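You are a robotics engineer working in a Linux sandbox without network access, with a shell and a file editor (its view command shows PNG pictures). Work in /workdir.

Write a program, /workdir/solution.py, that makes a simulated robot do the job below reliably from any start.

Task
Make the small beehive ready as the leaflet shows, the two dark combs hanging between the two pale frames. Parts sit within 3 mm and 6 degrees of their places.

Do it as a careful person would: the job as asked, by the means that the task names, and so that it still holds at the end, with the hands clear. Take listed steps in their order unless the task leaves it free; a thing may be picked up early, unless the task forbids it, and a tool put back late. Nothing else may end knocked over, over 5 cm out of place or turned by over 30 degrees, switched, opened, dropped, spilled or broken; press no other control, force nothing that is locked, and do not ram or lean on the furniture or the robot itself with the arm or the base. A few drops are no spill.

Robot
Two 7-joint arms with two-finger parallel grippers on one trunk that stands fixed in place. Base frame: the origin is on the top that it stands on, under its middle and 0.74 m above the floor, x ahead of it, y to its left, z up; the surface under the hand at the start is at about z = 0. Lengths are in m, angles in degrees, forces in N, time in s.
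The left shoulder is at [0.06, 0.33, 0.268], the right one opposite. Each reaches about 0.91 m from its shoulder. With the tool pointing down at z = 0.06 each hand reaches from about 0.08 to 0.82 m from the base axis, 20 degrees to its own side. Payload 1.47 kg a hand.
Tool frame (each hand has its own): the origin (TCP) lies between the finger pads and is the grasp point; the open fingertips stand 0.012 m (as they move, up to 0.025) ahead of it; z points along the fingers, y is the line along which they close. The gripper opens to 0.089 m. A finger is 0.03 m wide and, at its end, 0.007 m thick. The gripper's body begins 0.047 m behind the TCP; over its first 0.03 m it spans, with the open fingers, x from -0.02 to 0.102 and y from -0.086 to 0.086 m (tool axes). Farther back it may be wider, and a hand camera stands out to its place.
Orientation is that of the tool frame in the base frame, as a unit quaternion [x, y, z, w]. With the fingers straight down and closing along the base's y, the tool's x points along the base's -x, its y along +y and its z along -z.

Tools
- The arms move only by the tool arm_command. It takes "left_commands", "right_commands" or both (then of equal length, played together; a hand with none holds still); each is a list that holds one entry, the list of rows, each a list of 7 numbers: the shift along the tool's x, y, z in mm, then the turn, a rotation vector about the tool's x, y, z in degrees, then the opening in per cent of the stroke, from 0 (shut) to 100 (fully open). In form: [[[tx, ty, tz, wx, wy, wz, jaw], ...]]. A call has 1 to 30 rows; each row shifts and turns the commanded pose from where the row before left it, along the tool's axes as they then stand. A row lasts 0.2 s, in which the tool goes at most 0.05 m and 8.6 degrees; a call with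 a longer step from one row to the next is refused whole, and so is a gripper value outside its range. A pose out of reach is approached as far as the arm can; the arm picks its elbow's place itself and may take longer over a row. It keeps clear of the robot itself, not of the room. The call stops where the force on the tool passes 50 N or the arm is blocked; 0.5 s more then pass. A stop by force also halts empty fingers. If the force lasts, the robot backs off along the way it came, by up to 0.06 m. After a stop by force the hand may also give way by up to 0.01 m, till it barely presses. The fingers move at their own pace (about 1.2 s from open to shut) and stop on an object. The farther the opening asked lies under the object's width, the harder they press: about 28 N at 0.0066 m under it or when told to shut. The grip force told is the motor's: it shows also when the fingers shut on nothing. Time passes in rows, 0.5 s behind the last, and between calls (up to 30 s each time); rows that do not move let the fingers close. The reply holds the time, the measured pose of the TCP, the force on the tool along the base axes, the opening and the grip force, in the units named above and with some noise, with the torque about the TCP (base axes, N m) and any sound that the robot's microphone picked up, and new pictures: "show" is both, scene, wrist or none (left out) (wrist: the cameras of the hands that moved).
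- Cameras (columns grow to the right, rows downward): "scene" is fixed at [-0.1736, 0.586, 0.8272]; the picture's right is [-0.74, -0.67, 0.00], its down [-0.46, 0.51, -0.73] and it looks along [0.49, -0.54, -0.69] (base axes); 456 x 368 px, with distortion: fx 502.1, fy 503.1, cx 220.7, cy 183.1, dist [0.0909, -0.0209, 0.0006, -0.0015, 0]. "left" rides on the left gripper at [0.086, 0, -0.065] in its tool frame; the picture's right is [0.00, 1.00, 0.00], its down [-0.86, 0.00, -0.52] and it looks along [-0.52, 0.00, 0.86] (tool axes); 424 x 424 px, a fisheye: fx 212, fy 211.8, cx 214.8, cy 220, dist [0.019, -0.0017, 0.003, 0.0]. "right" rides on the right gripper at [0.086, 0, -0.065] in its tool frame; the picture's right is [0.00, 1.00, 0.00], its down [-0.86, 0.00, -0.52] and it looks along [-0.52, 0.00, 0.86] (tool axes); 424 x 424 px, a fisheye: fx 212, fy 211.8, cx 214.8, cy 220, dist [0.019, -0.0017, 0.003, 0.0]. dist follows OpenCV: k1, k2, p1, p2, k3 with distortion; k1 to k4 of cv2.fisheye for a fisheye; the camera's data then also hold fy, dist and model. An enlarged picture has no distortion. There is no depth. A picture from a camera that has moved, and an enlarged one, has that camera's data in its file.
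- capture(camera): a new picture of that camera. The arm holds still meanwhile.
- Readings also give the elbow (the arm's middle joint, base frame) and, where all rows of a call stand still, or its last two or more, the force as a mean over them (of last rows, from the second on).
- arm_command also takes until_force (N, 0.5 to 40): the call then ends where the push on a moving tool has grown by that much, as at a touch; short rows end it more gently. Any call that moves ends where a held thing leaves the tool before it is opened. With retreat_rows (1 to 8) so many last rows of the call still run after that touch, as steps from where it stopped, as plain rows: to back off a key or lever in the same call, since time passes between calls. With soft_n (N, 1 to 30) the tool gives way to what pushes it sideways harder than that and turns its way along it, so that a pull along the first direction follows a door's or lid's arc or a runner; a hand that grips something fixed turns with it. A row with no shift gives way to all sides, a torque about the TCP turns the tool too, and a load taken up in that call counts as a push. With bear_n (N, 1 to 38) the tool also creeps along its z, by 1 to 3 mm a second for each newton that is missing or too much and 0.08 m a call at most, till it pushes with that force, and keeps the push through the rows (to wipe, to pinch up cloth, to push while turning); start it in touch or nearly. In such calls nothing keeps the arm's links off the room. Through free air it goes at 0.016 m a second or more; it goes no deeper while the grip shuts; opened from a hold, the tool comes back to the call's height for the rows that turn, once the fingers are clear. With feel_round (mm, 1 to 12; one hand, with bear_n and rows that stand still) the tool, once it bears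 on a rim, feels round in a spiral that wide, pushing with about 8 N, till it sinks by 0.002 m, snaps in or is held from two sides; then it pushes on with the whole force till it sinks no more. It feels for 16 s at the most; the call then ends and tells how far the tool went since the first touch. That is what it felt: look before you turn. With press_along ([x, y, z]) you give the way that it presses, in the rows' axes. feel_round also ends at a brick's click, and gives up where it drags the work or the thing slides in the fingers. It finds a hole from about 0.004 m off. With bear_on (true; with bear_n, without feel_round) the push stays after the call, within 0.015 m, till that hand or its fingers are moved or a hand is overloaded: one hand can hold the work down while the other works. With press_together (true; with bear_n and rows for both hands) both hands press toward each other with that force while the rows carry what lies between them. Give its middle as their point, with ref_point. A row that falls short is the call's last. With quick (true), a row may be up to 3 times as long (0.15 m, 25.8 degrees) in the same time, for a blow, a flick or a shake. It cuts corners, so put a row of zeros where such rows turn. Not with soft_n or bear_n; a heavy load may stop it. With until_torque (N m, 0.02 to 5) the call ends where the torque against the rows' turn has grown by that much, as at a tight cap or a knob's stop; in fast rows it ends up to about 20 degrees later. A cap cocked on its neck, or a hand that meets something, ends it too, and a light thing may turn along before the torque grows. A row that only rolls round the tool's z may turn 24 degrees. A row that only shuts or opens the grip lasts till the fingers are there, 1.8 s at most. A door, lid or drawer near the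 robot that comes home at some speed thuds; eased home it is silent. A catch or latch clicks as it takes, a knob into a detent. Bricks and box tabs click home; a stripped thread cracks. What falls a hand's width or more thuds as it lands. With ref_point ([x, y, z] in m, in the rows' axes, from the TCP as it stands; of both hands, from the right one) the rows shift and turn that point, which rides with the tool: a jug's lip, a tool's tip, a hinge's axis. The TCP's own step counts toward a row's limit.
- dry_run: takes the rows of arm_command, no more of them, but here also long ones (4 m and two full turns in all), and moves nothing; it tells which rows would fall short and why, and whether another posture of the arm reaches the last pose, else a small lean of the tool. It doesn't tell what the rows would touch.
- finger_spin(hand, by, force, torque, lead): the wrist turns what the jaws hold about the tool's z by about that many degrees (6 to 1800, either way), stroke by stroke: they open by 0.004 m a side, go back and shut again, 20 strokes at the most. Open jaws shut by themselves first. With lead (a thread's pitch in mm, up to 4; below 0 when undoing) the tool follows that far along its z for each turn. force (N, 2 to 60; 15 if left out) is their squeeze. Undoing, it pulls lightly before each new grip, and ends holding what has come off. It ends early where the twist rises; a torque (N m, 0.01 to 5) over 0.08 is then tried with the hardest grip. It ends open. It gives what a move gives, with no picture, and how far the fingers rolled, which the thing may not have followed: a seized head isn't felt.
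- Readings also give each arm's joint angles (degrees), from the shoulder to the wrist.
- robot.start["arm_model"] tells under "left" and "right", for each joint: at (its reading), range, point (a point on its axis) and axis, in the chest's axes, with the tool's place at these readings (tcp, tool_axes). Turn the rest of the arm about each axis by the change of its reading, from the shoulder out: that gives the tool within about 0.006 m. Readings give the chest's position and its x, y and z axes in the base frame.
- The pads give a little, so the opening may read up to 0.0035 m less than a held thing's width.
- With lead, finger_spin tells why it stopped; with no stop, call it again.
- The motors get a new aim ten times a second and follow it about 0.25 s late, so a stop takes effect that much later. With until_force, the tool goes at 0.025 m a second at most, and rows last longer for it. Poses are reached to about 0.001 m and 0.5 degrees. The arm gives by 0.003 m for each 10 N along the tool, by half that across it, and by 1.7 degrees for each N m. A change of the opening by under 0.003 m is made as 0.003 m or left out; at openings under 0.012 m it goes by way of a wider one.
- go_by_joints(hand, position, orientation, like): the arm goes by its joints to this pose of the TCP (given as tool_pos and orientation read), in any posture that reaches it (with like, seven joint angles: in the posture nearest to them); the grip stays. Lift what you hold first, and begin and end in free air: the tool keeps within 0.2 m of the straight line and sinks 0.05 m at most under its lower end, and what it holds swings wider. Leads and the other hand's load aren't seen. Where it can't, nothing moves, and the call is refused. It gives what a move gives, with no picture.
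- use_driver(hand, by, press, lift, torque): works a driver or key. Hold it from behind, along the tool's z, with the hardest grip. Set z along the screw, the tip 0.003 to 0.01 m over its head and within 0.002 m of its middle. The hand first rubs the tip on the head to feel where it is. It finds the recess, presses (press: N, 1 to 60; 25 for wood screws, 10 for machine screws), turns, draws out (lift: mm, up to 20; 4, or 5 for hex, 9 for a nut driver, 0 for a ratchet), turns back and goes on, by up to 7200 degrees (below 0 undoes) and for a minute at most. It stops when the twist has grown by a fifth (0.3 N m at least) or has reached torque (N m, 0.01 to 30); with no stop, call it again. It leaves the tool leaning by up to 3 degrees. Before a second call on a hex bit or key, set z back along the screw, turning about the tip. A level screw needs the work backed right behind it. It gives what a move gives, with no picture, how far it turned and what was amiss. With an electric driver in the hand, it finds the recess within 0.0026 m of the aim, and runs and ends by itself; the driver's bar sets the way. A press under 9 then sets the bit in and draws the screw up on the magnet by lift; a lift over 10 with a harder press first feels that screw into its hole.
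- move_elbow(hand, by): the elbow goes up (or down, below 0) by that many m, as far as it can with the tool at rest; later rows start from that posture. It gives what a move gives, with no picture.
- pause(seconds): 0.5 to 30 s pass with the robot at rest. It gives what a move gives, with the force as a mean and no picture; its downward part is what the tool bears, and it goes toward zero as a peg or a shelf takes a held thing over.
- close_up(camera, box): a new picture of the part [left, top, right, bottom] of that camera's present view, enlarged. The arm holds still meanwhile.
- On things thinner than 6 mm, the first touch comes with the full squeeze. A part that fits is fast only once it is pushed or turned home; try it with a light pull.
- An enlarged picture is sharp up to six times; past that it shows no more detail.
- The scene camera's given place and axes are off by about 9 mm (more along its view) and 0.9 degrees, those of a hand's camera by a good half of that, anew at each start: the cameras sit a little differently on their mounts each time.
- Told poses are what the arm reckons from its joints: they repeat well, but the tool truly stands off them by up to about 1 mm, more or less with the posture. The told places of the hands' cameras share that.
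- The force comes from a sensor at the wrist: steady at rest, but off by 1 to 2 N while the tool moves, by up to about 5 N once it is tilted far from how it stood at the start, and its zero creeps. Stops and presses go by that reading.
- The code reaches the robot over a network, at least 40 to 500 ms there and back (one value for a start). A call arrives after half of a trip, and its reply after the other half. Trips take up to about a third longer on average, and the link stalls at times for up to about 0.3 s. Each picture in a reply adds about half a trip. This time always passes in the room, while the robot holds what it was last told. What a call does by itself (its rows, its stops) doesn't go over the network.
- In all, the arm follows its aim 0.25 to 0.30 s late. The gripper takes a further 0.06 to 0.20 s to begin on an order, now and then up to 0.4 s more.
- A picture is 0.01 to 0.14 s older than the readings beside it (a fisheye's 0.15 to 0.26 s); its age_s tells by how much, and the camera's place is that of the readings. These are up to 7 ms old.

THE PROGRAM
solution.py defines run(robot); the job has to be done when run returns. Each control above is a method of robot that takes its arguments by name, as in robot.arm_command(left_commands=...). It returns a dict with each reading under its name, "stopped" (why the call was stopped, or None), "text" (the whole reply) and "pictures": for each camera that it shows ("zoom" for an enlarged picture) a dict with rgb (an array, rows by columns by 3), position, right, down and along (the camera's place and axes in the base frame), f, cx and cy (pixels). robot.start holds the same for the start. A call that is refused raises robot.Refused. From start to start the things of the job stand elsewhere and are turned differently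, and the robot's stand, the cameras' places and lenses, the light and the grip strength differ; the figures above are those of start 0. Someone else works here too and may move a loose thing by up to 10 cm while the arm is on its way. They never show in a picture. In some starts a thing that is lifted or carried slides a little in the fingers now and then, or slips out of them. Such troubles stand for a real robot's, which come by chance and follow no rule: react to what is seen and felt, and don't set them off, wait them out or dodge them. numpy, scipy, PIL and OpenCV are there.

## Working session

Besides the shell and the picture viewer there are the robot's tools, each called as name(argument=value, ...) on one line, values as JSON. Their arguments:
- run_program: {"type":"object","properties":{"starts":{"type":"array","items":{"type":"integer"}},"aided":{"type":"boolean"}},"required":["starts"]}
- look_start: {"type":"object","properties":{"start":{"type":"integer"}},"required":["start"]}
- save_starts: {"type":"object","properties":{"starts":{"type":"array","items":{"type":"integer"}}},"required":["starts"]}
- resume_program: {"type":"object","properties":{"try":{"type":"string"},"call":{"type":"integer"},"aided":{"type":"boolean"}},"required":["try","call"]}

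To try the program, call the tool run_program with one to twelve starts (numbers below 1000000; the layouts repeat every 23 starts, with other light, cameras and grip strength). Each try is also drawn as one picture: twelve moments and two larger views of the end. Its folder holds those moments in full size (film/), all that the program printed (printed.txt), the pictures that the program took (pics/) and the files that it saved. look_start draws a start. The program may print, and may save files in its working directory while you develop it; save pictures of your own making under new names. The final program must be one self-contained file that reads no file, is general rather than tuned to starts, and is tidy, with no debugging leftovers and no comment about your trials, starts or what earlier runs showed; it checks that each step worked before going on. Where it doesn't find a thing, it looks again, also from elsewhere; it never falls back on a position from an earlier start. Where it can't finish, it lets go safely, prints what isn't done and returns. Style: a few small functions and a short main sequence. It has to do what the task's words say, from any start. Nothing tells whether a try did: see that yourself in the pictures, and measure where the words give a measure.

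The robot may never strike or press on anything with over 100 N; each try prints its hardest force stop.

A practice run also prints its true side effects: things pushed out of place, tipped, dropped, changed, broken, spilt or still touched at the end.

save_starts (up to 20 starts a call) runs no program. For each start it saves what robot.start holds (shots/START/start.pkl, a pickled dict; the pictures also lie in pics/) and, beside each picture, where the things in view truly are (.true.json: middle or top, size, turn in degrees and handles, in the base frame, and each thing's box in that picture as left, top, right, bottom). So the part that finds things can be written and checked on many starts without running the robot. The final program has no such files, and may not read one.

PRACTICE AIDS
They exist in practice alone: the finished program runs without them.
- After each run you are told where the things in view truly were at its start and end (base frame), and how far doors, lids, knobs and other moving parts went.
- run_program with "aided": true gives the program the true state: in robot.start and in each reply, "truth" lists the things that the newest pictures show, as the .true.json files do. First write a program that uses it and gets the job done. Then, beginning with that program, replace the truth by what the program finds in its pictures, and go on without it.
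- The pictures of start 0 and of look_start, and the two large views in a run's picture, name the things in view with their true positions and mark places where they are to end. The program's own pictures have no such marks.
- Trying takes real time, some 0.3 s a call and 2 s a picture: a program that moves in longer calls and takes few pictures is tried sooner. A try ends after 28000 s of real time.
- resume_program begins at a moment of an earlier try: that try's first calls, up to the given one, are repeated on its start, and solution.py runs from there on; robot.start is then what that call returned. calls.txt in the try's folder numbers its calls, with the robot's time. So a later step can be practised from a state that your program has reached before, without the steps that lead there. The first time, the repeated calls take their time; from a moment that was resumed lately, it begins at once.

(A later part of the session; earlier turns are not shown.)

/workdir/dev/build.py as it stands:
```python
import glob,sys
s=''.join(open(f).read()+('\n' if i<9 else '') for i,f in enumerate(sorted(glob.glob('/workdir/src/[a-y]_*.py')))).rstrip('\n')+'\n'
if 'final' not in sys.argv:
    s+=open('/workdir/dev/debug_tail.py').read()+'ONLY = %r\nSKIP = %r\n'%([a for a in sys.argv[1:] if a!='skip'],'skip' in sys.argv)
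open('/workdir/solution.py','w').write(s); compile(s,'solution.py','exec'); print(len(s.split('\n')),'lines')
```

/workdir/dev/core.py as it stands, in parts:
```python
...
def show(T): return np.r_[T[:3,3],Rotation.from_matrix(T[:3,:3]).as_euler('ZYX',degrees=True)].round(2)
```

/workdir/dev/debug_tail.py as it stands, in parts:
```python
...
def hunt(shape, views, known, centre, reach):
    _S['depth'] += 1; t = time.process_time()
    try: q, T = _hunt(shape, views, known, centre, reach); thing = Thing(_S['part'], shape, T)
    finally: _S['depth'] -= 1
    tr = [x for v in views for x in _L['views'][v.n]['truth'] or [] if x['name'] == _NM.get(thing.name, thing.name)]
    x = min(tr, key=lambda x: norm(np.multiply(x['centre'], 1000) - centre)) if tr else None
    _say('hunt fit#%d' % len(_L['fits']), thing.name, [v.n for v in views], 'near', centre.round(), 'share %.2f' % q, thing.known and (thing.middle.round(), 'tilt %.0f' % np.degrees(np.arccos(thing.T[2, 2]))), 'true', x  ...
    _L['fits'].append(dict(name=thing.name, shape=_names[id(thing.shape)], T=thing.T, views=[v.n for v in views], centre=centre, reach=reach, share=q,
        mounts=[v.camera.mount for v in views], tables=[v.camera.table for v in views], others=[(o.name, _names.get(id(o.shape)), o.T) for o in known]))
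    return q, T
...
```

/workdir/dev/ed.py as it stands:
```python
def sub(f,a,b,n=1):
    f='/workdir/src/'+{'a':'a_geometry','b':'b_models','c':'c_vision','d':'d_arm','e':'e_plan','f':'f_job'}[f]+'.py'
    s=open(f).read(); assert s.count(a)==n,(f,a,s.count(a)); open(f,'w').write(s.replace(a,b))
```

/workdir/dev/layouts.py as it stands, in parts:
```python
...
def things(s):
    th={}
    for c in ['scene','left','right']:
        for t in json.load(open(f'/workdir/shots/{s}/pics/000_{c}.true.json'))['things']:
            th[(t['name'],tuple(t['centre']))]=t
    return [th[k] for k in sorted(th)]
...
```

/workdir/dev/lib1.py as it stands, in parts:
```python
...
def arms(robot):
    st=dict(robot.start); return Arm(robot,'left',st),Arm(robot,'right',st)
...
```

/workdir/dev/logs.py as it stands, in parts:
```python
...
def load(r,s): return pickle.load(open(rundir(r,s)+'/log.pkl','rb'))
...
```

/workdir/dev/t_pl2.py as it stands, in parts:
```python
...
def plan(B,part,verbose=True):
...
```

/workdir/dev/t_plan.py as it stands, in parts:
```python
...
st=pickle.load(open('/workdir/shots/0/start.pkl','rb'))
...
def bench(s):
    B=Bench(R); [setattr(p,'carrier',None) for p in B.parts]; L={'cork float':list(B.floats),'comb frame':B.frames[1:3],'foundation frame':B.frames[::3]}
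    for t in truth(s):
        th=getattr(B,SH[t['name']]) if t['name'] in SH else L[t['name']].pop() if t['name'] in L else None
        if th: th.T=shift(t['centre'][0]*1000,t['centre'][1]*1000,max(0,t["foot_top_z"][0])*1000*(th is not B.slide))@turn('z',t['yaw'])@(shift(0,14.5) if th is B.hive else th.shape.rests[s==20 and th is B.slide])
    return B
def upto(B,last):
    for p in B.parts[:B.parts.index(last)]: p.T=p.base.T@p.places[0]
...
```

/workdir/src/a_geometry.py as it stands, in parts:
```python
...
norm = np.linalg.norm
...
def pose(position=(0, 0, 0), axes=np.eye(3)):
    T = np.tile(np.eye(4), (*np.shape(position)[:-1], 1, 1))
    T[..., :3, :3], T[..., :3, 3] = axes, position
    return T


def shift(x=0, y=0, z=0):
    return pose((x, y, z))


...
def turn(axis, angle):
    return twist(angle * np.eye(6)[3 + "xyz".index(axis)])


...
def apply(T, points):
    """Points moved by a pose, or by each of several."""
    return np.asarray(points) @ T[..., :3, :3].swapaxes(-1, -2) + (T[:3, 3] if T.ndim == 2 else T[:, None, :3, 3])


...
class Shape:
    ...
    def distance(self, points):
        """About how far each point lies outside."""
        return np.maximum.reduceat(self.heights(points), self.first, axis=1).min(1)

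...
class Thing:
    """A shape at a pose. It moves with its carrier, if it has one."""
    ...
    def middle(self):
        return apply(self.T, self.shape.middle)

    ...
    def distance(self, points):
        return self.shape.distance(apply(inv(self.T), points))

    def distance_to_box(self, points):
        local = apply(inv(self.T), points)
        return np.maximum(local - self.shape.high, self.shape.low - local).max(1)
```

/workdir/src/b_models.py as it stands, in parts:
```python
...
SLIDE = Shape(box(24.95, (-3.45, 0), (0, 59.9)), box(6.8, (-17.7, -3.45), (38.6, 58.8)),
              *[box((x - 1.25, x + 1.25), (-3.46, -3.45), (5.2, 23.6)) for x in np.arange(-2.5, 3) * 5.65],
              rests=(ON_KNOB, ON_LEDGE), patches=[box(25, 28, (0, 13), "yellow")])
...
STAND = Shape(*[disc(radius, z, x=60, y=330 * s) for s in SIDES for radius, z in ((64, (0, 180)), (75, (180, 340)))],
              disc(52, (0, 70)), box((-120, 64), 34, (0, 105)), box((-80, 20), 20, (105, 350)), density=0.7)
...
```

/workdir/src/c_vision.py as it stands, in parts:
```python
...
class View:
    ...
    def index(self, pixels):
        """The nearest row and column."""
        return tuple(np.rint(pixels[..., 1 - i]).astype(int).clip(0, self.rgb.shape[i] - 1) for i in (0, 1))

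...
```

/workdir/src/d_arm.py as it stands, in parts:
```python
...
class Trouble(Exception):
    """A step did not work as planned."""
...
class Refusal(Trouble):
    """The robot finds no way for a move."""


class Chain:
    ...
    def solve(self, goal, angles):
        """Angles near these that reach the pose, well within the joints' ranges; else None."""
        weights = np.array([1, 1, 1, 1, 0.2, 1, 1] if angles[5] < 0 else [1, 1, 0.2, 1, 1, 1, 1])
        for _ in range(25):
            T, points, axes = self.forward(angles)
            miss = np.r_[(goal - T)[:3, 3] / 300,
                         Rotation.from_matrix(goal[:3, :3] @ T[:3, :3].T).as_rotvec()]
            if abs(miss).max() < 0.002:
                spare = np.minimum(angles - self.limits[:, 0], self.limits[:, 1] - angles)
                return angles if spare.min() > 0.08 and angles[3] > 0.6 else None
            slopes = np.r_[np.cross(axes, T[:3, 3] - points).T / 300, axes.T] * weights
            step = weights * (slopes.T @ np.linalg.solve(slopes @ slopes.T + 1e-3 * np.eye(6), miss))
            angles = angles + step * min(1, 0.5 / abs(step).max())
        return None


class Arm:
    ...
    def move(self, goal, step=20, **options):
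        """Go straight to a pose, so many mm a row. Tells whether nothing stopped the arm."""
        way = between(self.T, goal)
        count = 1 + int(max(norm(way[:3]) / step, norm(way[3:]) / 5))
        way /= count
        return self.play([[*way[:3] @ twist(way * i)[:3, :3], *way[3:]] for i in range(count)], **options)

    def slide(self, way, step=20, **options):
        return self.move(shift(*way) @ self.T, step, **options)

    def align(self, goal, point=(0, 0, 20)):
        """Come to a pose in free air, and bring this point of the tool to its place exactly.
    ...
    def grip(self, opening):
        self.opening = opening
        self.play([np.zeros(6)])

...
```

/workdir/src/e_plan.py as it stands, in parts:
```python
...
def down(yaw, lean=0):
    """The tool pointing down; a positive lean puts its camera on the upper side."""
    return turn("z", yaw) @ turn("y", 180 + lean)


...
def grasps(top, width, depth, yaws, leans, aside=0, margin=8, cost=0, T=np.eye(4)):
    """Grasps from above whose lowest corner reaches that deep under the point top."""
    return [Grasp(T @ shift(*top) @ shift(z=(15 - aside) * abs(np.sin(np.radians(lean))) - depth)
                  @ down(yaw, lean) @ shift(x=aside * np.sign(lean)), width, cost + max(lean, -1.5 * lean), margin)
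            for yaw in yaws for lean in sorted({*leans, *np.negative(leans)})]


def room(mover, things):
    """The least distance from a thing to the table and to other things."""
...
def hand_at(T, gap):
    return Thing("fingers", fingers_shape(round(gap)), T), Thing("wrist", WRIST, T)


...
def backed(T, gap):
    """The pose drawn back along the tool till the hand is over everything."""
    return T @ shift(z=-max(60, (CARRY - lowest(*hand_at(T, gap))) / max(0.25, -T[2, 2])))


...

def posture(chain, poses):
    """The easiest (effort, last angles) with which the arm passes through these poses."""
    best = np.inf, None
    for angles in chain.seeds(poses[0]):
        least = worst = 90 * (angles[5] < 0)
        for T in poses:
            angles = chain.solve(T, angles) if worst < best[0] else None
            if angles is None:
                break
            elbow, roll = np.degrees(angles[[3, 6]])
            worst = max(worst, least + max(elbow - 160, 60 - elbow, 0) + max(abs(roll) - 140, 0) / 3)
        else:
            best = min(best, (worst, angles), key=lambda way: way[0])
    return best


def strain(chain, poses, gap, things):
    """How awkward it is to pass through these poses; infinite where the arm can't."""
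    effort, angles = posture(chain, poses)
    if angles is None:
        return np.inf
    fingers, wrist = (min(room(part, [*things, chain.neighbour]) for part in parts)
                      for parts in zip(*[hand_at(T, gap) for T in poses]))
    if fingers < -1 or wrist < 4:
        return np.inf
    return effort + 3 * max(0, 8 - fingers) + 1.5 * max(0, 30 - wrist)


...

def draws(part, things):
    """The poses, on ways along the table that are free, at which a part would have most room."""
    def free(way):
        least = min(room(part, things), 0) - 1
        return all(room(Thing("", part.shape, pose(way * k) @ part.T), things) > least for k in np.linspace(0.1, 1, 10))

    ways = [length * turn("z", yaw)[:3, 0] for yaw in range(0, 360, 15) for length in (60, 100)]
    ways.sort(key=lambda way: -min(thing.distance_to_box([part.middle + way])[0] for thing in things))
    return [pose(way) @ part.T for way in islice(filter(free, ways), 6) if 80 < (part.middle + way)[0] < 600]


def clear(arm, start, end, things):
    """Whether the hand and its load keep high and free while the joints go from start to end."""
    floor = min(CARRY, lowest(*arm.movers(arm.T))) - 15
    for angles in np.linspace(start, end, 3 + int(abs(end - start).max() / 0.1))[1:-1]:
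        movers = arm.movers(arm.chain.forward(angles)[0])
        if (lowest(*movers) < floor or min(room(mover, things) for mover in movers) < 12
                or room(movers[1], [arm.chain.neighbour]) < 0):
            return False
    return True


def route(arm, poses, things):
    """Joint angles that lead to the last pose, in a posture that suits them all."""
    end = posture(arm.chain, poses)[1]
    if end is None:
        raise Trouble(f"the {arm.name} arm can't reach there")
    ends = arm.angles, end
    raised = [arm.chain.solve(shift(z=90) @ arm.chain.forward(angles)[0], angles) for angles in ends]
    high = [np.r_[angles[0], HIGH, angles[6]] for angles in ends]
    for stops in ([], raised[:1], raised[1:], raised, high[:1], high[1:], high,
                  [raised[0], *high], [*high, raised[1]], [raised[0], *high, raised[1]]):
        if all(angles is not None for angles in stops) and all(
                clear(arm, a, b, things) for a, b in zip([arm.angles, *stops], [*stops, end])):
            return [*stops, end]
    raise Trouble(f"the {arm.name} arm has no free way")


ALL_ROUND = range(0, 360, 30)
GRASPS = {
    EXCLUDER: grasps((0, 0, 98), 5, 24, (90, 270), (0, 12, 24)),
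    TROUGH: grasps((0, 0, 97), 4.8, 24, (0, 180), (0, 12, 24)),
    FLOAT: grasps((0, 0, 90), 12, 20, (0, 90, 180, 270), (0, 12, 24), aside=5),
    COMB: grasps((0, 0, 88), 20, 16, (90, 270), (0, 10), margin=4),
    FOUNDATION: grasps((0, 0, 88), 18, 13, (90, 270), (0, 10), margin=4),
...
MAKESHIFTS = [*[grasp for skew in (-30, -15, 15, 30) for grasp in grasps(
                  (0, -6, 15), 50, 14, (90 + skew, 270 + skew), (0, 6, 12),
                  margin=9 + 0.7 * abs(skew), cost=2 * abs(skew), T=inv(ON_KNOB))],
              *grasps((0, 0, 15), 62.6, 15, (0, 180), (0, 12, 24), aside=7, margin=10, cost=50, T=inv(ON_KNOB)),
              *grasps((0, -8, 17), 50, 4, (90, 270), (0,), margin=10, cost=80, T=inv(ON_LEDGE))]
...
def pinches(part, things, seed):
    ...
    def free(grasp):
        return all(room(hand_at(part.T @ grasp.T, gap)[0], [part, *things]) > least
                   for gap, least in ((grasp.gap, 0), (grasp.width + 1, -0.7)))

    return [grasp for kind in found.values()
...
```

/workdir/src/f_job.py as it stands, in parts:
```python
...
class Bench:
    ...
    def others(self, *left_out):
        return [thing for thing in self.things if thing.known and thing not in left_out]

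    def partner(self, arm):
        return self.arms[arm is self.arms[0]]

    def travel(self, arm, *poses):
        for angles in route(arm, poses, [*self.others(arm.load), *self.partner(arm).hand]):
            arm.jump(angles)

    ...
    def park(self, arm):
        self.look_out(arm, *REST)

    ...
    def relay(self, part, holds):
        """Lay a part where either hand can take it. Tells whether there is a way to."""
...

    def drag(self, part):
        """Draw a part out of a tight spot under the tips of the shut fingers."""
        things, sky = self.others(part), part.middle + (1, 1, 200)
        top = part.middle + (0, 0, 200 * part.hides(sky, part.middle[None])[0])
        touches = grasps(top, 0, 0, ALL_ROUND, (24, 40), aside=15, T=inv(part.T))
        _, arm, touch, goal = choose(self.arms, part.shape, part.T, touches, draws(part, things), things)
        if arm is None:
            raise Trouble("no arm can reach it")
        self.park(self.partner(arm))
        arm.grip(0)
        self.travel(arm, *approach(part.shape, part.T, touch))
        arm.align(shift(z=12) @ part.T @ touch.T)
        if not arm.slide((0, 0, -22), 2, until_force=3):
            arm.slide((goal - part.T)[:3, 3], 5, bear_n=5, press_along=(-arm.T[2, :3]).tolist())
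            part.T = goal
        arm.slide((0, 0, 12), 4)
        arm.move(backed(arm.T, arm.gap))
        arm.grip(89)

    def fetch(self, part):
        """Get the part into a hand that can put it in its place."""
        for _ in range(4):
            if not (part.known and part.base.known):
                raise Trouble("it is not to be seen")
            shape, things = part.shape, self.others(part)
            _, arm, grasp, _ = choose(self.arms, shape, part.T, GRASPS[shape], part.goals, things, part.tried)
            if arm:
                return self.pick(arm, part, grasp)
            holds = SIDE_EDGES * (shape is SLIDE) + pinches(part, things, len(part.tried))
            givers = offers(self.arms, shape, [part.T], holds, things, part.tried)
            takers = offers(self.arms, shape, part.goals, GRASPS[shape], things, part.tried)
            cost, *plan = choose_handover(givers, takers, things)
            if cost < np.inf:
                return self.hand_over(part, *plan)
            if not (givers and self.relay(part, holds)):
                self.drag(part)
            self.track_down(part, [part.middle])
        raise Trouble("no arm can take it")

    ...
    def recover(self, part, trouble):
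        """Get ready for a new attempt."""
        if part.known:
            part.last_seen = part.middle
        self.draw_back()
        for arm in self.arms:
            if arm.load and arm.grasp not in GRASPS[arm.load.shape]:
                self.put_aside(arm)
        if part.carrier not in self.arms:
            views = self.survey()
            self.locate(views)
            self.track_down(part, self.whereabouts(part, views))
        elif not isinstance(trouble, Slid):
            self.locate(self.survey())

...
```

```bash
cd /workdir/dev; cat > /tmp/e.py <<'E'
from ed import sub
def between(f,a,b):
    s=open('/workdir/src/'+f+'.py').read(); i=s.index(a); return s[i:s.index(b,i)]
sub('d','if angles[5] < 0 else [1, 1, 0.2','if abs(angles[4]) > 1.6 else [1, 1, 0.2')
sub('d','"""The robot finds no way for a move."""','"""There is no way for a move."""')
sub('e','raise Trouble(f"the {arm.name} arm can\'t','raise Refusal(f"the {arm.name} arm can\'t')
sub('e','raise Trouble(f"the {arm.name} arm has no','raise Refusal(f"the {arm.name} arm has no')
sub('e','''def posture(chain, poses):
    """The easiest (effort, last angles) with which the arm passes through these poses."""''','''def posture(chain, poses, bend=0.6):
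    """The easiest (effort, last angles) with which the arm passes through these poses, bent at least so far."""''')
sub('e','''            if angles is None:
                break
''','''            if angles is None or angles[3] < bend:
                break
''')
sub('d',' and angles[3] > 0.6 else None',' else None')
sub('e','max(elbow - 160, 60 - elbow, 0)','max(elbow - 160, 140 - 2 * elbow, 0)')
sub('e','''    effort, angles = posture(chain, poses)
''','''    effort, angles = posture(chain, poses, 0.95)
''')
sub('e',between('e_plan','def draws(','def clear('),'')
sub('e','''        return all(room(hand_at(part.T @ grasp.T, gap)[0], [part, *things]) > least
                   for gap, least in ((grasp.gap, 0), (grasp.width + 1, -0.7)))
''','''        wide, shut = (hand_at(part.T @ grasp.T, gap)[0] for gap in (grasp.gap, grasp.width + 1))
        return room(wide, [part, *things]) > 1.5 and room(shut, things) > 1 and room(shut, [part]) > -0.7
''')
open('/workdir/src/e_plan.py','a').write('''

def shoves(part, way):
    """The (cost, tool pose) of shut fingers on the table just behind a part, to push it this way."""
    unit, yaws = way / norm(way), np.degrees(np.arctan2(way[1], way[0])) + np.arange(0, 360, 45)
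    behind = part.middle * (1, 1, 0) - unit * ((part.middle - part.points) @ unit).max()
    for touch in grasps((0, 0, 2), 0, 0, yaws, (0, 15, 30), aside=15):
        for T in (pose(behind - unit * gap) @ touch.T for gap in (10, 20, 30, 40)):
            if part.distance(hand_at(T, 0)[0].points).min() > 3:
                yield touch.cost, T
                break


def choose_push(arms, part, things):
    """The easiest (strain, arm, tool pose, way) to push a part to where it has more room."""
    ways = [length * turn("z", yaw)[:3, 0] for yaw in range(0, 360, 15) for length in (70, 110)]
    ends = part.middle + ways
    crowding = 100 - np.min([thing.distance_to_box(ends) for thing in things], axis=0).clip(0, 100)
    crowding += np.maximum(abs(ends[:, 0] - 350) - 200, 0)
    best, least = (np.inf, None, None, None), min(room(part, things), 0) - 1
    for base, way in sorted(zip(2 * crowding, ways), key=lambda option: option[0]):
        steps = pose(np.linspace(0 * way, way, 9))
        if base < best[0] and all(room(Thing("", part.shape, step @ part.T), things) > least for step in steps):
            for (cost, T), arm in product(shoves(part, way), arms):
                if base + cost < best[0]:
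                    cost += base + strain(arm.chain, [backed(T, 0), *steps[::2] @ T, backed(steps[-1] @ T, 0)], 0, things)
                    best = min(best, (cost, arm, T, way), key=lambda option: option[0])
    return best
''')
sub('f',between('f_job','    def drag(','    def fetch('),'''    def push(self, part):
        """Push a part out of a tight spot with the shut fingers."""
        _, arm, T, way = choose_push(self.arms, part, self.others(part))
        if arm is None:
            raise Trouble("no arm can reach it")
        self.park(self.partner(arm))
        arm.grip(0)
        self.travel(arm, pose(way) @ T, T, backed(T, 0))
        arm.align(T @ shift(z=-24))
        arm.move(shift(z=-6) @ T, 2, until_force=3)
        arm.slide((0, 0, 2))
        start = arm.T
        arm.slide(way, 5, until_force=6)
        part.T = pose((arm.T - start)[:3, 3] * 0.9) @ part.T
        arm.slide(way * -0.06 + (0, 0, 3))
        arm.move(backed(arm.T, 0), 10)
        arm.grip(89)

''')
sub('f','self.drag(part)','self.push(part)')
sub('f','''            if arm.load and arm.grasp not in GRASPS[arm.load.shape]:''','''            if arm.load and (isinstance(trouble, Refusal) or arm.grasp not in GRASPS[arm.load.shape]):''')
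E
./py /tmp/e.py; sed -i "s/'drag'/'push'/" debug_tail.py; sed -i "s/|drag|/|push|/" ev.py; cat > t_dr.py <<'E'
from t_pl2 import *
for s in [4,6,7,15,17,20,21,22][int(sys.argv[1])::2]:
    B=bench(s); upto(B,B.slide); part=B.slide; t0=time.time()
    c, arm, T, way = choose_push(B.arms, part, B.others(part))
    print('%02d'%s,part.middle.round(),'%.0f'%c,arm and (arm.name,way.round(),show(T).round()),'%.0fs'%(time.time()-t0))
    print('%02d'%s,'   now',plan(B,part))
    if arm: part.T=pose(way*.85)@part.T; print('%02d'%s,'   then',plan(B,part))
E
./two t_dr.py
```

```text
04    now pinches 48 givers 34(34 left) takers 5 t 10 1 0 handover 127 left  w50 cost 32 tips [ 0. -5. 29.] angle 89
04    then pinches 67 givers 40(40 left) takers 5 t 8 1 1 handover 127 left  w50 cost 32 tips [ 0. -5. 29.] angle 89
04 [368. 374.   5.] 62 ('left', array([49., 49.,  0.]), array([330., 344.,  29.,  -0.,  15., 180.])) 5s
06    now pinches 24 givers 0(0 left) takers 12 t 11 1 0 NONE
06    then pinches 4 givers 0(0 left) takers 12 t 13 0 0 NONE
06 [183. 403.   5.] 264 ('left', array([ -0., -70.,   0.]), array([183., 461.,  26.,  -0.,   0., 180.])) 10s
07    now pinches 0 givers 0(0 left) takers 8 t 13 0 0 NONE
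07    then pinches 0 givers 0(0 left) takers 8 t 14 0 0 NONE
07 [174. 472.   5.] 207 ('left', array([ -0., -70.,   0.]), array([175., 532.,  31., 135.,  30., 180.])) 11s
15    now pinches 68 givers 24(24 left) takers 4 t 9 2 0 handover 159 left  w50 cost 32 tips [ 0. -5. 29.] angle 89
15    then pinches 72 givers 30(30 left) takers 4 t 8 1 0 handover 155 left  w50 cost 32 tips [ 0. -5. 29.] angle 89
15 [217. 322.   5.] 79 ('left', array([18., 68.,  0.]), array([203., 271.,  31.,  30.,  30., 180.])) 12s
17    now pinches 67 givers 4(4 left) takers 2 t 11 2 0 handover 300 left SIDE w50 cost 0 tips [  0. -13.  37.] angle 71
17    then pinches 68 givers 33(24 left) takers 2 t 9 2 0 handover 196 left  w50 cost 32 tips [ 0. -5. 29.] angle 89
17 [137. 183.   5.] 125 ('left', array([78., 78.,  0.]), array([103., 150.,  31., 180., -30., 180.])) 6s
20    now pinches 63 givers 54(36 left) takers 12 t 13 1 0 handover 79 right  w50 cost 33 tips [ 0. -3. 27.] angle 88
20 [229. 199.   8.] inf None 25s
21    now pinches 56 givers 56(56 left) takers 6 t 9 1 0 RELAY 10 w50
21    then pinches 72 givers 61(61 left) takers 6 t 8 1 0 RELAY 10 w50
21 [510. 545.   5.] 25 ('left', array([18., 68.,  0.]), array([496., 492.,  26.,  75.,   0., 180.])) 2s
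22    now pinches 51 givers 0(0 left) takers 5 t 13 2 0 NONE
22    then pinches 66 givers 10(10 left) takers 5 t 11 2 0 handover 296 left  w50 cost 28 tips [ 0. -7. 31.] angle 71
22 [185. 267.   5.] 292 ('left', array([-18., -68.,   0.]), array([ 198.,  316.,   26.,   75.,    0., -180.])) 17s
```

```bash
cat > /tmp/t.py <<'E'
from t_pl2 import *
for s in (7,6):
  B=bench(s); upto(B,B.slide); part=B.slide; things=B.others(part); arm=B.arms[0]
  for yaw in (90,105,120):
    way=110*turn('z',yaw)[:3,0]; steps=pose(np.linspace(0*way,way,9))
    print('way',yaw,min(room(Thing("",SLIDE,st@part.T),things) for st in steps).round(1), room(part,things).round(1))
    for cost,T in shoves(part,way):
        P=[backed(T,0),*steps[::2]@T,backed(steps[-1]@T,0)]
        e,a=posture(arm.chain,P,.95)
        r=[min((room(h,[t]) if t else 0,t.name) for t in things for h in hs if room(h,[t])!=room(h,[]) or t is things[0]) for hs in zip(*[hand_at(p,0) for p in P])]
        if a is not None: print('   ',show(T).round(),'%.0f'%e,[(round(a),b) for a,b in r])
E
/workdir/dev/py /tmp/t.py | cut -c1-150 | head -70
```

```text
way 90 -0.4 -0.4
    [ 174.  430.   31.  -90.   30. -180.] 103 [(-13, 'stand'), (-10, 'stand')]
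    [ 174.  427.   29.  -90.   15. -180.] 103 [(-10, 'stand'), (-11, 'stand')]
    [174. 419.  26. -90.   0. 180.] 98 [(-8, 'frame holder'), (6, 'stand')]
    [ 174.  421.   29.  -90.  -15. -180.] 90 [(-8, 'frame holder'), (13, 'frame holder')]
    [ 174.  428.   31.  -90.  -30. -180.] 20 [(-8, 'frame holder'), (2, 'frame holder')]
    [168. 425.  29. -45.  15. 180.] 94 [(-15, 'frame holder'), (-4, 'frame holder')]
    [174. 419.  26. -45.   0. 180.] 100 [(-9, 'frame holder'), (-9, 'frame holder')]
    [180. 423.  29. -45. -15. 180.] 95 [(-5, 'frame holder'), (6, 'frame holder')]
    [173. 429.  31.  -0.  30. 180.] 10 [(-22, 'frame holder'), (-4, 'frame holder')]
    [175. 429.  31.  -0. -30. 180.] 106 [(-27, 'stand'), (-25, 'stand')]
    [173. 429.  31.  45.  30. 180.] 7 [(-25, 'frame holder'), (-9, 'frame holder')]
    [174. 419.  26.  45.   0. 180.] 98 [(-9, 'frame holder'), (-8, 'frame holder')]
    [174. 428.  31.  90.  30. 180.] 11 [(-8, 'frame holder'), (2, 'frame holder')]
    [174. 421.  29.  90.  15. 180.] 90 [(-8, 'frame holder'), (13, 'frame holder')]
    [174. 419.  26.  90.   0. 180.] 98 [(-8, 'frame holder'), (6, 'stand')]
    [174. 427.  29.  90. -15. 180.] 105 [(-9, 'stand'), (-11, 'stand')]
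    [174. 430.  31.  90. -30. 180.] 106 [(-13, 'stand'), (-10, 'stand')]
    [180. 423.  29. 135.  15. 180.] 95 [(0, 'frame holder'), (16, 'frame holder')]
    [174. 419.  26. 135.   0. 180.] 98 [(-5, 'frame holder'), (5, 'frame holder')]
    [168. 425.  29. 135. -15. 180.] 94 [(-9, 'frame holder'), (-7, 'frame holder')]
    [175. 429.  31. 180.  30. 180.] 106 [(-27, 'stand'), (-25, 'stand')]
    [182. 429.  29. 180.  15. 180.] 104 [(-18, 'stand'), (-24, 'stand')]
    [174. 419.  26. 180.   0. 180.] 98 [(2, 'stand'), (-1, 'stand')]
    [173. 429.  31. 180. -30. 180.] 19 [(-17, 'frame holder'), (8, 'frame holder')]
    [ 174.  419.   26. -135.    0. -180.] 98 [(-4, 'frame holder'), (-45, 'stand')]
way 105 -0.4 -0.4
    [ 186.  429.   31.  -75.   30. -180.] 96 [(-22, 'frame holder'), (-2, 'frame holder')]
    [ 186.  426.   29.  -75.   15. -180.] 97 [(-22, 'frame holder'), (-1, 'frame holder')]
    [ 188.  419.   26.  -75.    0. -180.] 96 [(-20, 'frame holder'), (-1, 'frame holder')]
    [188. 420.  29. -75. -15. 180.] 90 [(-18, 'frame holder'), (7, 'frame holder')]
    [186. 427.  31. -75. -30. 180.] 20 [(-11, 'frame holder'), (3, 'frame holder')]
    [185. 429.  31. -30.  30. 180.] 14 [(-23, 'frame holder'), (-9, 'frame holder')]
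    [181. 423.  29. -30.  15. 180.] 90 [(-22, 'frame holder'), (-3, 'frame holder')]
    [193. 424.  29. -30. -15. 180.] 97 [(-7, 'frame holder'), (6, 'frame holder')]
    [186. 428.  31. -30. -30. 180.] 94 [(2, 'stand'), (16, 'frame holder')]
    [185. 428.  31.  15.  30. 180.] 6 [(-23, 'frame holder'), (-5, 'frame holder')]
    [185. 427.  31.  60.  30. 180.] 6 [(-23, 'frame holder'), (-11, 'frame holder')]
    [188. 419.  26.  60.   0. 180.] 96 [(-19, 'frame holder'), (-13, 'frame holder')]
    [186. 427.  31. 105.  30. 180.] 14 [(-11, 'frame holder'), (3, 'frame holder')]
    [188. 420.  29. 105.  15. 180.] 90 [(-16, 'frame holder'), (14, 'frame holder')]
    [188. 419.  26. 105.   0. 180.] 96 [(-18, 'frame holder'), (5, 'frame holder')]
    [186. 426.  29. 105. -15. 180.] 99 [(-20, 'frame holder'), (-2, 'frame holder')]
    [ 186.  429.   31.  105.  -30. -180.] 98 [(-24, 'frame holder'), (-3, 'frame holder')]
    [186. 428.  31. 150.  30. 180.] 94 [(2, 'stand'), (22, 'frame holder')]
    [193. 424.  29. 150.  15. 180.] 97 [(-3, 'frame holder'), (13, 'frame holder')]
    [188. 419.  26. 150.   0. 180.] 96 [(-7, 'frame holder'), (5, 'frame holder')]
    [181. 423.  29. 150. -15. 180.] 90 [(-17, 'frame holder'), (-7, 'frame holder')]
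    [185. 429.  31. 150. -30. 180.] 20 [(-24, 'frame holder'), (-10, 'frame holder')]
    [ 194.  430.   29. -165.   15. -180.] 105 [(-13, 'stand'), (-30, 'stand')]
    [ 188.  419.   26. -165.    0.  180.] 96 [(-3, 'frame holder'), (-25, 'stand')]
    [ 192.  426.   29. -120.   15.  180.] 105 [(-17, 'stand'), (-34, 'stand')]
    [ 188.  419.   26. -120.    0.  180.] 96 [(-17, 'frame holder'), (-16, 'stand')]
way 120 -0.4 -0.4
    [199. 428.  29. -60.  15. 180.] 92 [(-25, 'frame holder'), (-14, 'frame holder')]
    [203. 421.  26. -60.   0. 180.] 93 [(-23, 'frame holder'), (-10, 'frame holder')]
    [203. 422.  29. -60. -15. 180.] 90 [(-22, 'frame holder'), (7, 'frame holder')]
    [198. 430.  31. -15.  30. 180.] 10 [(-23, 'frame holder'), (-12, 'frame holder')]
    [206. 427.  29. -15. -15. 180.] 101 [(-10, 'frame holder'), (7, 'frame holder')]
    [199. 429.  31. -15. -30. 180.] 99 [(0, 'frame holder'), (7, 'stand')]
    [198. 429.  31.  30.  30. 180.] 3 [(-23, 'frame holder'), (-5, 'frame holder')]
    [211. 425.  29.  30. -15. 180.] 105 [(-20, 'frame holder'), (-23, 'stand')]
    [198. 429.  31.  75.  30. 180.] 6 [(-22, 'frame holder'), (-15, 'frame holder')]
    [203. 421.  26.  75.   0. 180.] 93 [(-23, 'frame holder'), (-13, 'frame holder')]
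    [206. 429.  29.  75. -15. 180.] 104 [(-21, 'frame holder'), (-7, 'stand')]
    [203. 422.  29. 120.  15. 180.] 90 [(-19, 'frame holder'), (12, 'frame holder')]
    [203. 421.  26. 120.   0. 180.] 93 [(-25, 'frame holder'), (5, 'frame holder')]
    [199. 428.  29. 120. -15. 180.] 91 [(-21, 'frame holder'), (-7, 'frame holder')]
    [199. 429.  31. 165.  30. 180.] 99 [(0, 'frame holder'), (7, 'stand')]
    [206. 427.  29. 165.  15. 180.] 98 [(-5, 'frame holder'), (7, 'stand')]
```

```bash
cd /workdir/dev; cat > /tmp/e.py <<'E'
from ed import sub
def between(f,a,b):
    s=open('/workdir/src/'+f+'.py').read(); i=s.index(a); return s[i:s.index(b,i) if b else None]
sub('e',between('e_plan','def shoves(',None),'''def shoves(part, way, things):
    """The (cost, tool pose) of shut fingers on the table just behind a part, to push it this way."""
    unit = way / norm(way)
    behind = part.middle * (1, 1, 0) - unit * ((part.middle - part.points) @ unit).max() + (0, 0, 3)
    for lean, towards, yaw in product((0, 15, 30, 40), ALL_ROUND, ALL_ROUND):
        if lean or not towards:
            T = turn("z", towards) @ turn("x", lean) @ down(yaw)
            points = hand_at(T, 0)[0].points
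            low = points[points[:, 2] < points[:, 2].min() + 3].mean(0)
            starts = (pose(behind - low - unit * gap) for gap in (10, 20, 30, 40))
            start = next((start for start in starts if part.distance(apply(start, points)).min() > 3), None)
            if start is not None and room(hand_at(start @ T, 0)[0], things) > 0:
                yield lean, start @ T


def choose_push(arms, part, things):
    """The easiest (strain, arm, tool pose, way) to push a part to where it has more room."""
    ways = [length * turn("z", yaw)[:3, 0] for yaw in range(0, 360, 15) for length in (70, 120)]
    ends = part.middle + ways
    gaps = [thing.distance_to_box(ends) for thing in things if thing.shape is not STAND]
    gaps += [norm((ends - arm.chain.shoulder)[:, :2], axis=1) - 170 for arm in arms]
    crowding = 100 - np.min([*gaps, 250 - abs(ends[:, 0] - 350)], axis=0).clip(max=100)
    best, least = (np.inf, None, None, None), min(room(part, things), 0) - 1
    for base, way in sorted(zip(3 * crowding, ways), key=lambda option: option[0]):
        steps = pose(np.linspace(0 * way, way, 9))
        if base + 50 < best[0] and all(room(Thing("", part.shape, step @ part.T), things) > least for step in steps):
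            for (cost, T), arm in product(shoves(part, way, things), arms):
                if base + cost + 15 < best[0]:
                    cost += base + strain(arm.chain, [backed(T, 0), *steps[::2] @ T, backed(steps[-1] @ T, 0)], 0, things)
                    best = min(best, (cost, arm, T, way), key=lambda option: option[0])
    return best
''')
sub('f','''            if not (givers and self.relay(part, holds)):''','''            if not self.relay(part, holds + MAKESHIFTS * (shape is SLIDE)):''')
E
./py /tmp/e.py; ./two t_dr.py
```

```text
04    now pinches 48 givers 34(34 left) takers 5 t 10 1 0 handover 127 left  w50 cost 32 tips [ 0. -5. 29.] angle 89
04    then pinches 67 givers 40(40 left) takers 5 t 8 1 1 handover 127 left  w50 cost 32 tips [ 0. -5. 29.] angle 89
04 [368. 374.   5.] 51 ('left', array([49., 49.,  0.]), array([333., 344.,  29.,  -0.,  15., 180.])) 2s
06    now pinches 24 givers 0(0 left) takers 12 t 11 1 0 NONE
06    then pinches 57 givers 43(43 left) takers 12 t 10 1 0 handover 102 left SIDE w50 cost 36 tips [ 0. -5. 40.] angle 107
06 [183. 403.   5.] 320 ('left', array([18., 68.,  0.]), array([ 174.,  357.,   30.,  127.,   34., -157.])) 9s
07    now pinches 0 givers 0(0 left) takers 8 t 12 0 0 NONE
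07    then pinches 48 givers 48(48 left) takers 8 t 10 1 0 RELAY 33 w50
07 [174. 472.   5.] 233 ('left', array([-18.,  68.,   0.]), array([179., 430.,  30.,  83.,  34., 157.])) 9s
15    now pinches 68 givers 24(24 left) takers 4 t 8 2 0 handover 159 left  w50 cost 32 tips [ 0. -5. 29.] angle 89
15    then pinches 72 givers 38(38 left) takers 4 t 7 1 0 handover 150 left SIDE w50 cost 0 tips [  0. -13.  37.] angle 71
15 [217. 322.   5.] 63 ('left', array([116.,  31.,   0.]), array([ 170.,  300.,   29., -117.,  -14.,  153.])) 8s
17    now pinches 67 givers 4(4 left) takers 2 t 10 2 0 handover 300 left SIDE w50 cost 0 tips [  0. -13.  37.] angle 71
17    then pinches 72 givers 72(36 left) takers 2 t 8 2 0 handover 200 left SIDE w50 cost 18 tips [  0. -11.  38.] angle 83
17 [137. 183.   5.] 182 ('right', array([116.,  31.,   0.]), array([ 85., 164.,  27., 180.,   0., 165.])) 8s
20    now pinches 63 givers 54(36 left) takers 12 t 13 1 0 handover 79 right  w50 cost 33 tips [ 0. -3. 27.] angle 88
20 [229. 199.   8.] inf None 85s
21    now pinches 56 givers 56(56 left) takers 6 t 9 1 0 RELAY 10 w50
21    then pinches 72 givers 58(58 left) takers 6 t 8 1 0 RELAY 10 w50
21 [510. 545.   5.] 47 ('left', array([  0., 120.,   0.]), array([510., 486.,  27., -90.,   0., 180.])) 1s
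22    now pinches 51 givers 0(0 left) takers 5 t 14 2 0 NONE
22    then pinches 61 givers 42(36 left) takers 5 t 13 2 0 handover 180 right SIDE w50 cost 0 tips [  0. -13.  37.] angle 81
22 [185. 267.   5.] 262 ('left', array([  -0., -120.,    0.]), array([185., 308.,  30.,  90., -40., 180.])) 11s
```

```bash
cd /workdir/dev; cat > /tmp/e.py <<'E'
from ed import sub
sub('f','''SEEN = 0.4 ''','''ATTEMPTS = 8
SEEN = 0.4 ''')
sub('f','''        for _ in range(8):
            try:''','''        for _ in range(ATTEMPTS):
            try:''')
sub('f','''        for _ in range(4):
            if not (part.known''','''        for _ in range(3):
            if not (part.known''')
E
./py /tmp/e.py; python3 build.py skip; echo "ATTEMPTS = 3; MAKESHIFTS = []" >> ../solution.py
```

```text
1784 lines
```

run_program(starts=[52,53,68,63], aided=true)

```text
start 52: the program ran to its end; ended at 980 s after 579 calls; force stops 0; side effects: none; picture: runs/031_start52/film.png
truly, at the start (base frame, m): hive box middle [0.217, 0.088, 0.06], turned -103.0 degrees; foundation frame middle [0.291, 0.305, 0.062], turned -92.0 degrees; comb frame middle [0.294, 0.385, 0.062], turned -92.0 degrees; comb frame middle [0.29, 0.265, 0.062], turned -92.0 degrees; foundation frame middle [0.293, 0.345, 0.062], turned -92.0 degrees; queen excluder middle [0.295, 0.433, 0.061], turned -92.0 degrees; entrance slide middle [0.183, 0.403, 0.005], turned 57.0 degrees; feeder trough middle [0.209, 0.593, 0.049], turned 175.0 degrees; cork float middle [0.419, 0.119, 0.045], turned -28.0 degrees; cork float middle [0.35, 0.534, 0.045], turned -101.0 degrees; crown board middle [0.291, -0.19, 0.012], turned -91.0 degrees; queen cage middle [0.266, -0.419, 0.027], turned -60.0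 degrees; feed bung middle [0.113, -0.133, 0.01], turned 141.0 degrees; hive roof middle [0.453, -0.215, 0.029], turned 90.0 degrees; frame holder middle [0.293, 0.365, 0.051], turned -92.0 degrees; leaflet middle [0.665, 0.116, 0.133], turned -91.0 degrees
truly, at the end (base frame, m): hive box middle [0.217, 0.088, 0.06], turned -103.0 degrees; comb frame middle [0.242, 0.132, 0.066], turned -104.0 degrees; foundation frame middle [0.251, 0.168, 0.066], turned -103.0 degrees; feeder trough middle [0.212, 0.006, 0.061], turned -103.0 degrees; crown board middle [0.231, 0.084, 0.124], turned -104.0 degrees; feed bung middle [0.212, 0.005, 0.123], turned -114.0 degrees; hive roof middle [0.232, 0.085, 0.135], turned -104.0 degrees; cherry jar middle [0.265, -1.04, 0.041], turned -10.0 degrees

start 53: the program ran to its end; ended at 1328 s after 699 calls; force stops 0; side effects: none; picture: runs/031_start53/film.png
truly, at the start (base frame, m): hive box middle [0.314, 0.2, 0.06], turned -164.0 degrees; foundation frame middle [0.28, 0.42, 0.062], turned -90.0 degrees; comb frame middle [0.28, 0.5, 0.062], turned -90.0 degrees; comb frame middle [0.28, 0.38, 0.062], turned -90.0 degrees; foundation frame middle [0.28, 0.46, 0.062], turned -90.0 degrees; queen excluder middle [0.28, 0.548, 0.061], turned -90.0 degrees; entrance slide middle [0.174, 0.472, 0.005], turned -176.0 degrees; feeder trough middle [0.412, 0.416, 0.049], turned -11.0 degrees; cork float middle [0.484, 0.596, 0.045], turned 93.0 degrees; cork float middle [0.502, 0.367, 0.045], turned -124.0 degrees; crown board middle [0.271, -0.065, 0.012], turned -91.0 degrees; queen cage middle [0.054, 0.079, 0.027], turned -138.0 degrees; feed bung middle [0.365, -0.347, 0.01], turned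 -174.0 degrees; hive roof middle [0.47, -0.11, 0.029], turned -103.0 degrees; frame holder middle [0.28, 0.48, 0.051], turned -90.0 degrees
truly, at the end (base frame, m): hive box middle [0.314, 0.2, 0.06], turned -164.0 degrees; entrance slide middle [0.334, 0.272, 0.042], turned -165.0 degrees; hive roof middle [0.316, 0.185, 0.135], turned 16.0 degrees; cherry jar middle [0.265, -0.94, 0.041], turned -10.0 degrees; boiler thermometer middle [0.39, -0.98, 0.102], turned -90.0 degrees; cherry jar middle [0.265, -1.03, 0.041], turned -50.0 degrees
entrance slide: no arm can take it

start 68: the program ran to its end; ended at 1100 s after 594 calls; force stops 0; side effects: none; picture: runs/031_start68/film.png
truly, at the start (base frame, m): hive box middle [0.311, 0.199, 0.06], turned -88.0 degrees; foundation frame middle [0.228, 0.454, 0.062], turned -117.0 degrees; comb frame middle [0.265, 0.526, 0.062], turned -117.0 degrees; comb frame middle [0.21, 0.419, 0.062], turned -117.0 degrees; foundation frame middle [0.247, 0.49, 0.062], turned -117.0 degrees; queen excluder middle [0.287, 0.568, 0.061], turned -117.0 degrees; entrance slide middle [0.185, 0.267, 0.005], turned 90.0 degrees; feeder trough middle [0.458, 0.456, 0.049], turned -97.0 degrees; cork float middle [0.489, 0.239, 0.045], turned -170.0 degrees; cork float middle [0.448, 0.568, 0.045], turned 162.0 degrees; crown board middle [0.192, -0.053, 0.012], turned -173.0 degrees; queen cage middle [0.374, -0.17, 0.027], turned 141.0 degrees; feed bung middle [0.286, -0.172, 0.01], turned 52.0 degrees; hive roof middle [0.508, -0.114, 0.029], turned 87.0 degrees; cage holder middle [0.282, -0.245, 0.025], turned -90.0 degrees; frame holder middle [0.256, 0.508, 0.051], turned -117.0 degrees
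truly, at the end (base frame, m): hive box middle [0.311, 0.199, 0.06], turned -88.0 degrees; entrance slide middle [0.246, 0.237, 0.042], turned -88.0 degrees; hive roof middle [0.327, 0.2, 0.135], turned -88.0 degrees; cherry jar middle [0.265, -0.94, 0.041], turned -10.0 degrees; boiler thermometer middle [0.39, -0.98, 0.102], turned -90.0 degrees; cherry jar middle [0.265, -1.03, 0.041], turned -50.0 degrees

start 63: the program ran to its end; ended at 979 s after 646 calls; force stops 0; side effects: none; picture: runs/031_start63/film.png
truly, at the start (base frame, m): hive box middle [0.226, -0.253, 0.06], turned -90.0 degrees; foundation frame middle [0.171, -0.035, 0.062], turned -74.0 degrees; comb frame middle [0.149, 0.042, 0.062], turned -74.0 degrees; comb frame middle [0.182, -0.073, 0.062], turned -74.0 degrees; foundation frame middle [0.16, 0.003, 0.062], turned -74.0 degrees; queen excluder middle [0.135, 0.088, 0.061], turned -74.0 degrees; entrance slide middle [0.137, 0.183, 0.005], turned -138.0 degrees; feeder trough middle [0.445, -0.258, 0.049], turned 126.0 degrees; cork float middle [0.41, -0.085, 0.045], turned -148.0 degrees; cork float middle [0.319, 0.093, 0.045], turned 50.0 degrees; crown board middle [0.173, -0.48, 0.012], turned -172.0 degrees; queen cage middle [0.155, -0.616, 0.027], turned -17.0 degrees; feed bung middle [0.264, -0.767, 0.01], turned -128.0 degrees; hive roof middle [0.42, -0.596, 0.029], turned 84.0 degrees; leaflet middle [0.621, -0.192, 0.133], turned -92.0 degrees; frame holder middle [0.154, 0.023, 0.051], turned -74.0 degrees
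truly, at the end (base frame, m): hive box middle [0.226, -0.253, 0.06], turned -90.0 degrees; entrance slide middle [0.163, -0.212, 0.042], turned -91.0 degrees; crown board middle [0.241, -0.252, 0.124], turned -90.0 degrees; queen cage middle [0.241, -0.222, 0.106], turned 75.0 degrees; feed bung middle [0.241, -0.335, 0.123], turned -101.0 degrees; hive roof middle [0.24, -0.252, 0.135], turned 90.0 degrees; cage holder middle [0.232, -0.695, 0.025], turned -90.0 degrees
crown board: it does not sit right
```

```bash
cd /workdir/dev; python3 ev.py 31 | cut -c1-170
```

```text
--- 52 end 980
  548 slide -- relay entrance slide
  548 slide -- push entrance slide
  602 MOVED entrance slide [-18.  49.   0.] 61 since 548
  611 slide hunt fit#314 entrance slide [74, 75, 76] near [201. 464. 4.] share 0.78 (array([165., 452., 4.]), 'tilt 71') true ([0.165, 0.452, 0.005], 71)
  611 slide -- hand_over entrance slide left pinch(w50 c28) right grasp(w14 c0)
  611 slide -- pick left entrance slide pinch(w50 c28)
--- 53 end 1328
  565 slide -- relay entrance slide
  565 slide -- push entrance slide
  616 MOVED entrance slide [-2.  7.  0.] 0 since 565
  625 slide hunt fit#330 entrance slide [76, 77, 78] near [170. 485. 3.] share 0.72 (array([172., 479., 5.]), 'tilt 71') true ([0.172, 0.479, 0.005], 71)
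  625 slide -- relay entrance slide
  625 slide -- push entrance slide
  681 MOVED entrance slide [-1.  5.  0.] 1 since 625
  690 slide hunt fit#331 entrance slide [79, 80, 81] near [170. 489. 5.] share 0.74 (array([171., 485., 5.]), 'tilt 71') true ([0.171, 0.484, 0.005], 71)
  690 slide -- relay entrance slide
  690 slide -- push entrance slide
  747 MOVED entrance slide [-1.  6.  0.] -1 since 690
  756 slide hunt fit#332 entrance slide [82, 83, 84] near [168. 496. 5.] share 0.72 (array([170., 490., 5.]), 'tilt 71') true ([0.17, 0.49, 0.005], 71)
  756 slide TROUBLE no arm can take it
  825 slide hunt fit#361 entrance slide [85, 86, 87, 89, 88] near [170. 490. 1.] share 0.74 (array([169., 490., 4.]), 'tilt 72') true ([0.17, 0.49, 0.005], 71)
  867 slide hunt fit#362 entrance slide [95, 96, 97] near [169. 491. 4.] share 0.70 (array([170., 490., 5.]), 'tilt 71') true ([0.17, 0.49, 0.005], 71)
  867 slide -- relay entrance slide
  957 MOVED entrance slide [ 349. -309.    0.] -180 since 911
  966 slide hunt fit#372 entrance slide [100, 101, 102] near [519. 180. 4.] share 0.76 (array([520., 180., 5.]), 'tilt 71') true ([0.519, 0.181, 0.005], 71)
  966 slide -- hand_over entrance slide right side(w50 c36) left grasp(w14 c20)
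--- 63 end 979
  134 excluder SLIP queen excluder by [ 1.5 -1. 4.9] tilt 0 dyaw 0 z 210
  501 slide -- hand_over entrance slide left side(w50 c0) right grasp(w14 c10)
  664 board TROUBLE it does not sit right
  713 board  fit#429 crown board [101, 99, 100, 96, 97] near [ 242. -251. 38.] share 0.82 (array([ 241., -251., 127.]), 'tilt 2') true ([0.241, -0.251, 0.128], 2)
  758 board hunt fit#430 crown board [102, 103, 104] near [ 241. -251. 126.] share 0.84 (array([ 242., -251., 127.]), 'tilt 2') true ([0.241, -0.251, 0.128], 2)
  902 cage SLIP queen cage by [ 0.1 -0.1 3.1] tilt 1 dyaw 2 z 190
--- 68 end 1100
  561 slide -- relay entrance slide
  561 slide -- push entrance slide
  626 MOVED entrance slide [-41. -36.   0.] -98 since 561
  636 slide hunt fit#314 entrance slide [74, 75, 76] near [185. 161. 4.] share 0.77 (array([144., 232., 4.]), 'tilt 71') true ([0.144, 0.231, 0.005], 71)
  636 slide -- relay entrance slide
  713 MOVED entrance slide [ 346. -143.    0.] -179 since 676
  722 slide hunt fit#324 entrance slide [79, 80, 81] near [490. 88. 5.] share 0.79 (array([489., 89., 4.]), 'tilt 70') true ([0.49, 0.088, 0.005], 71)
  722 slide -- hand_over entrance slide right side(w50 c0) left grasp(w14 c0)
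```

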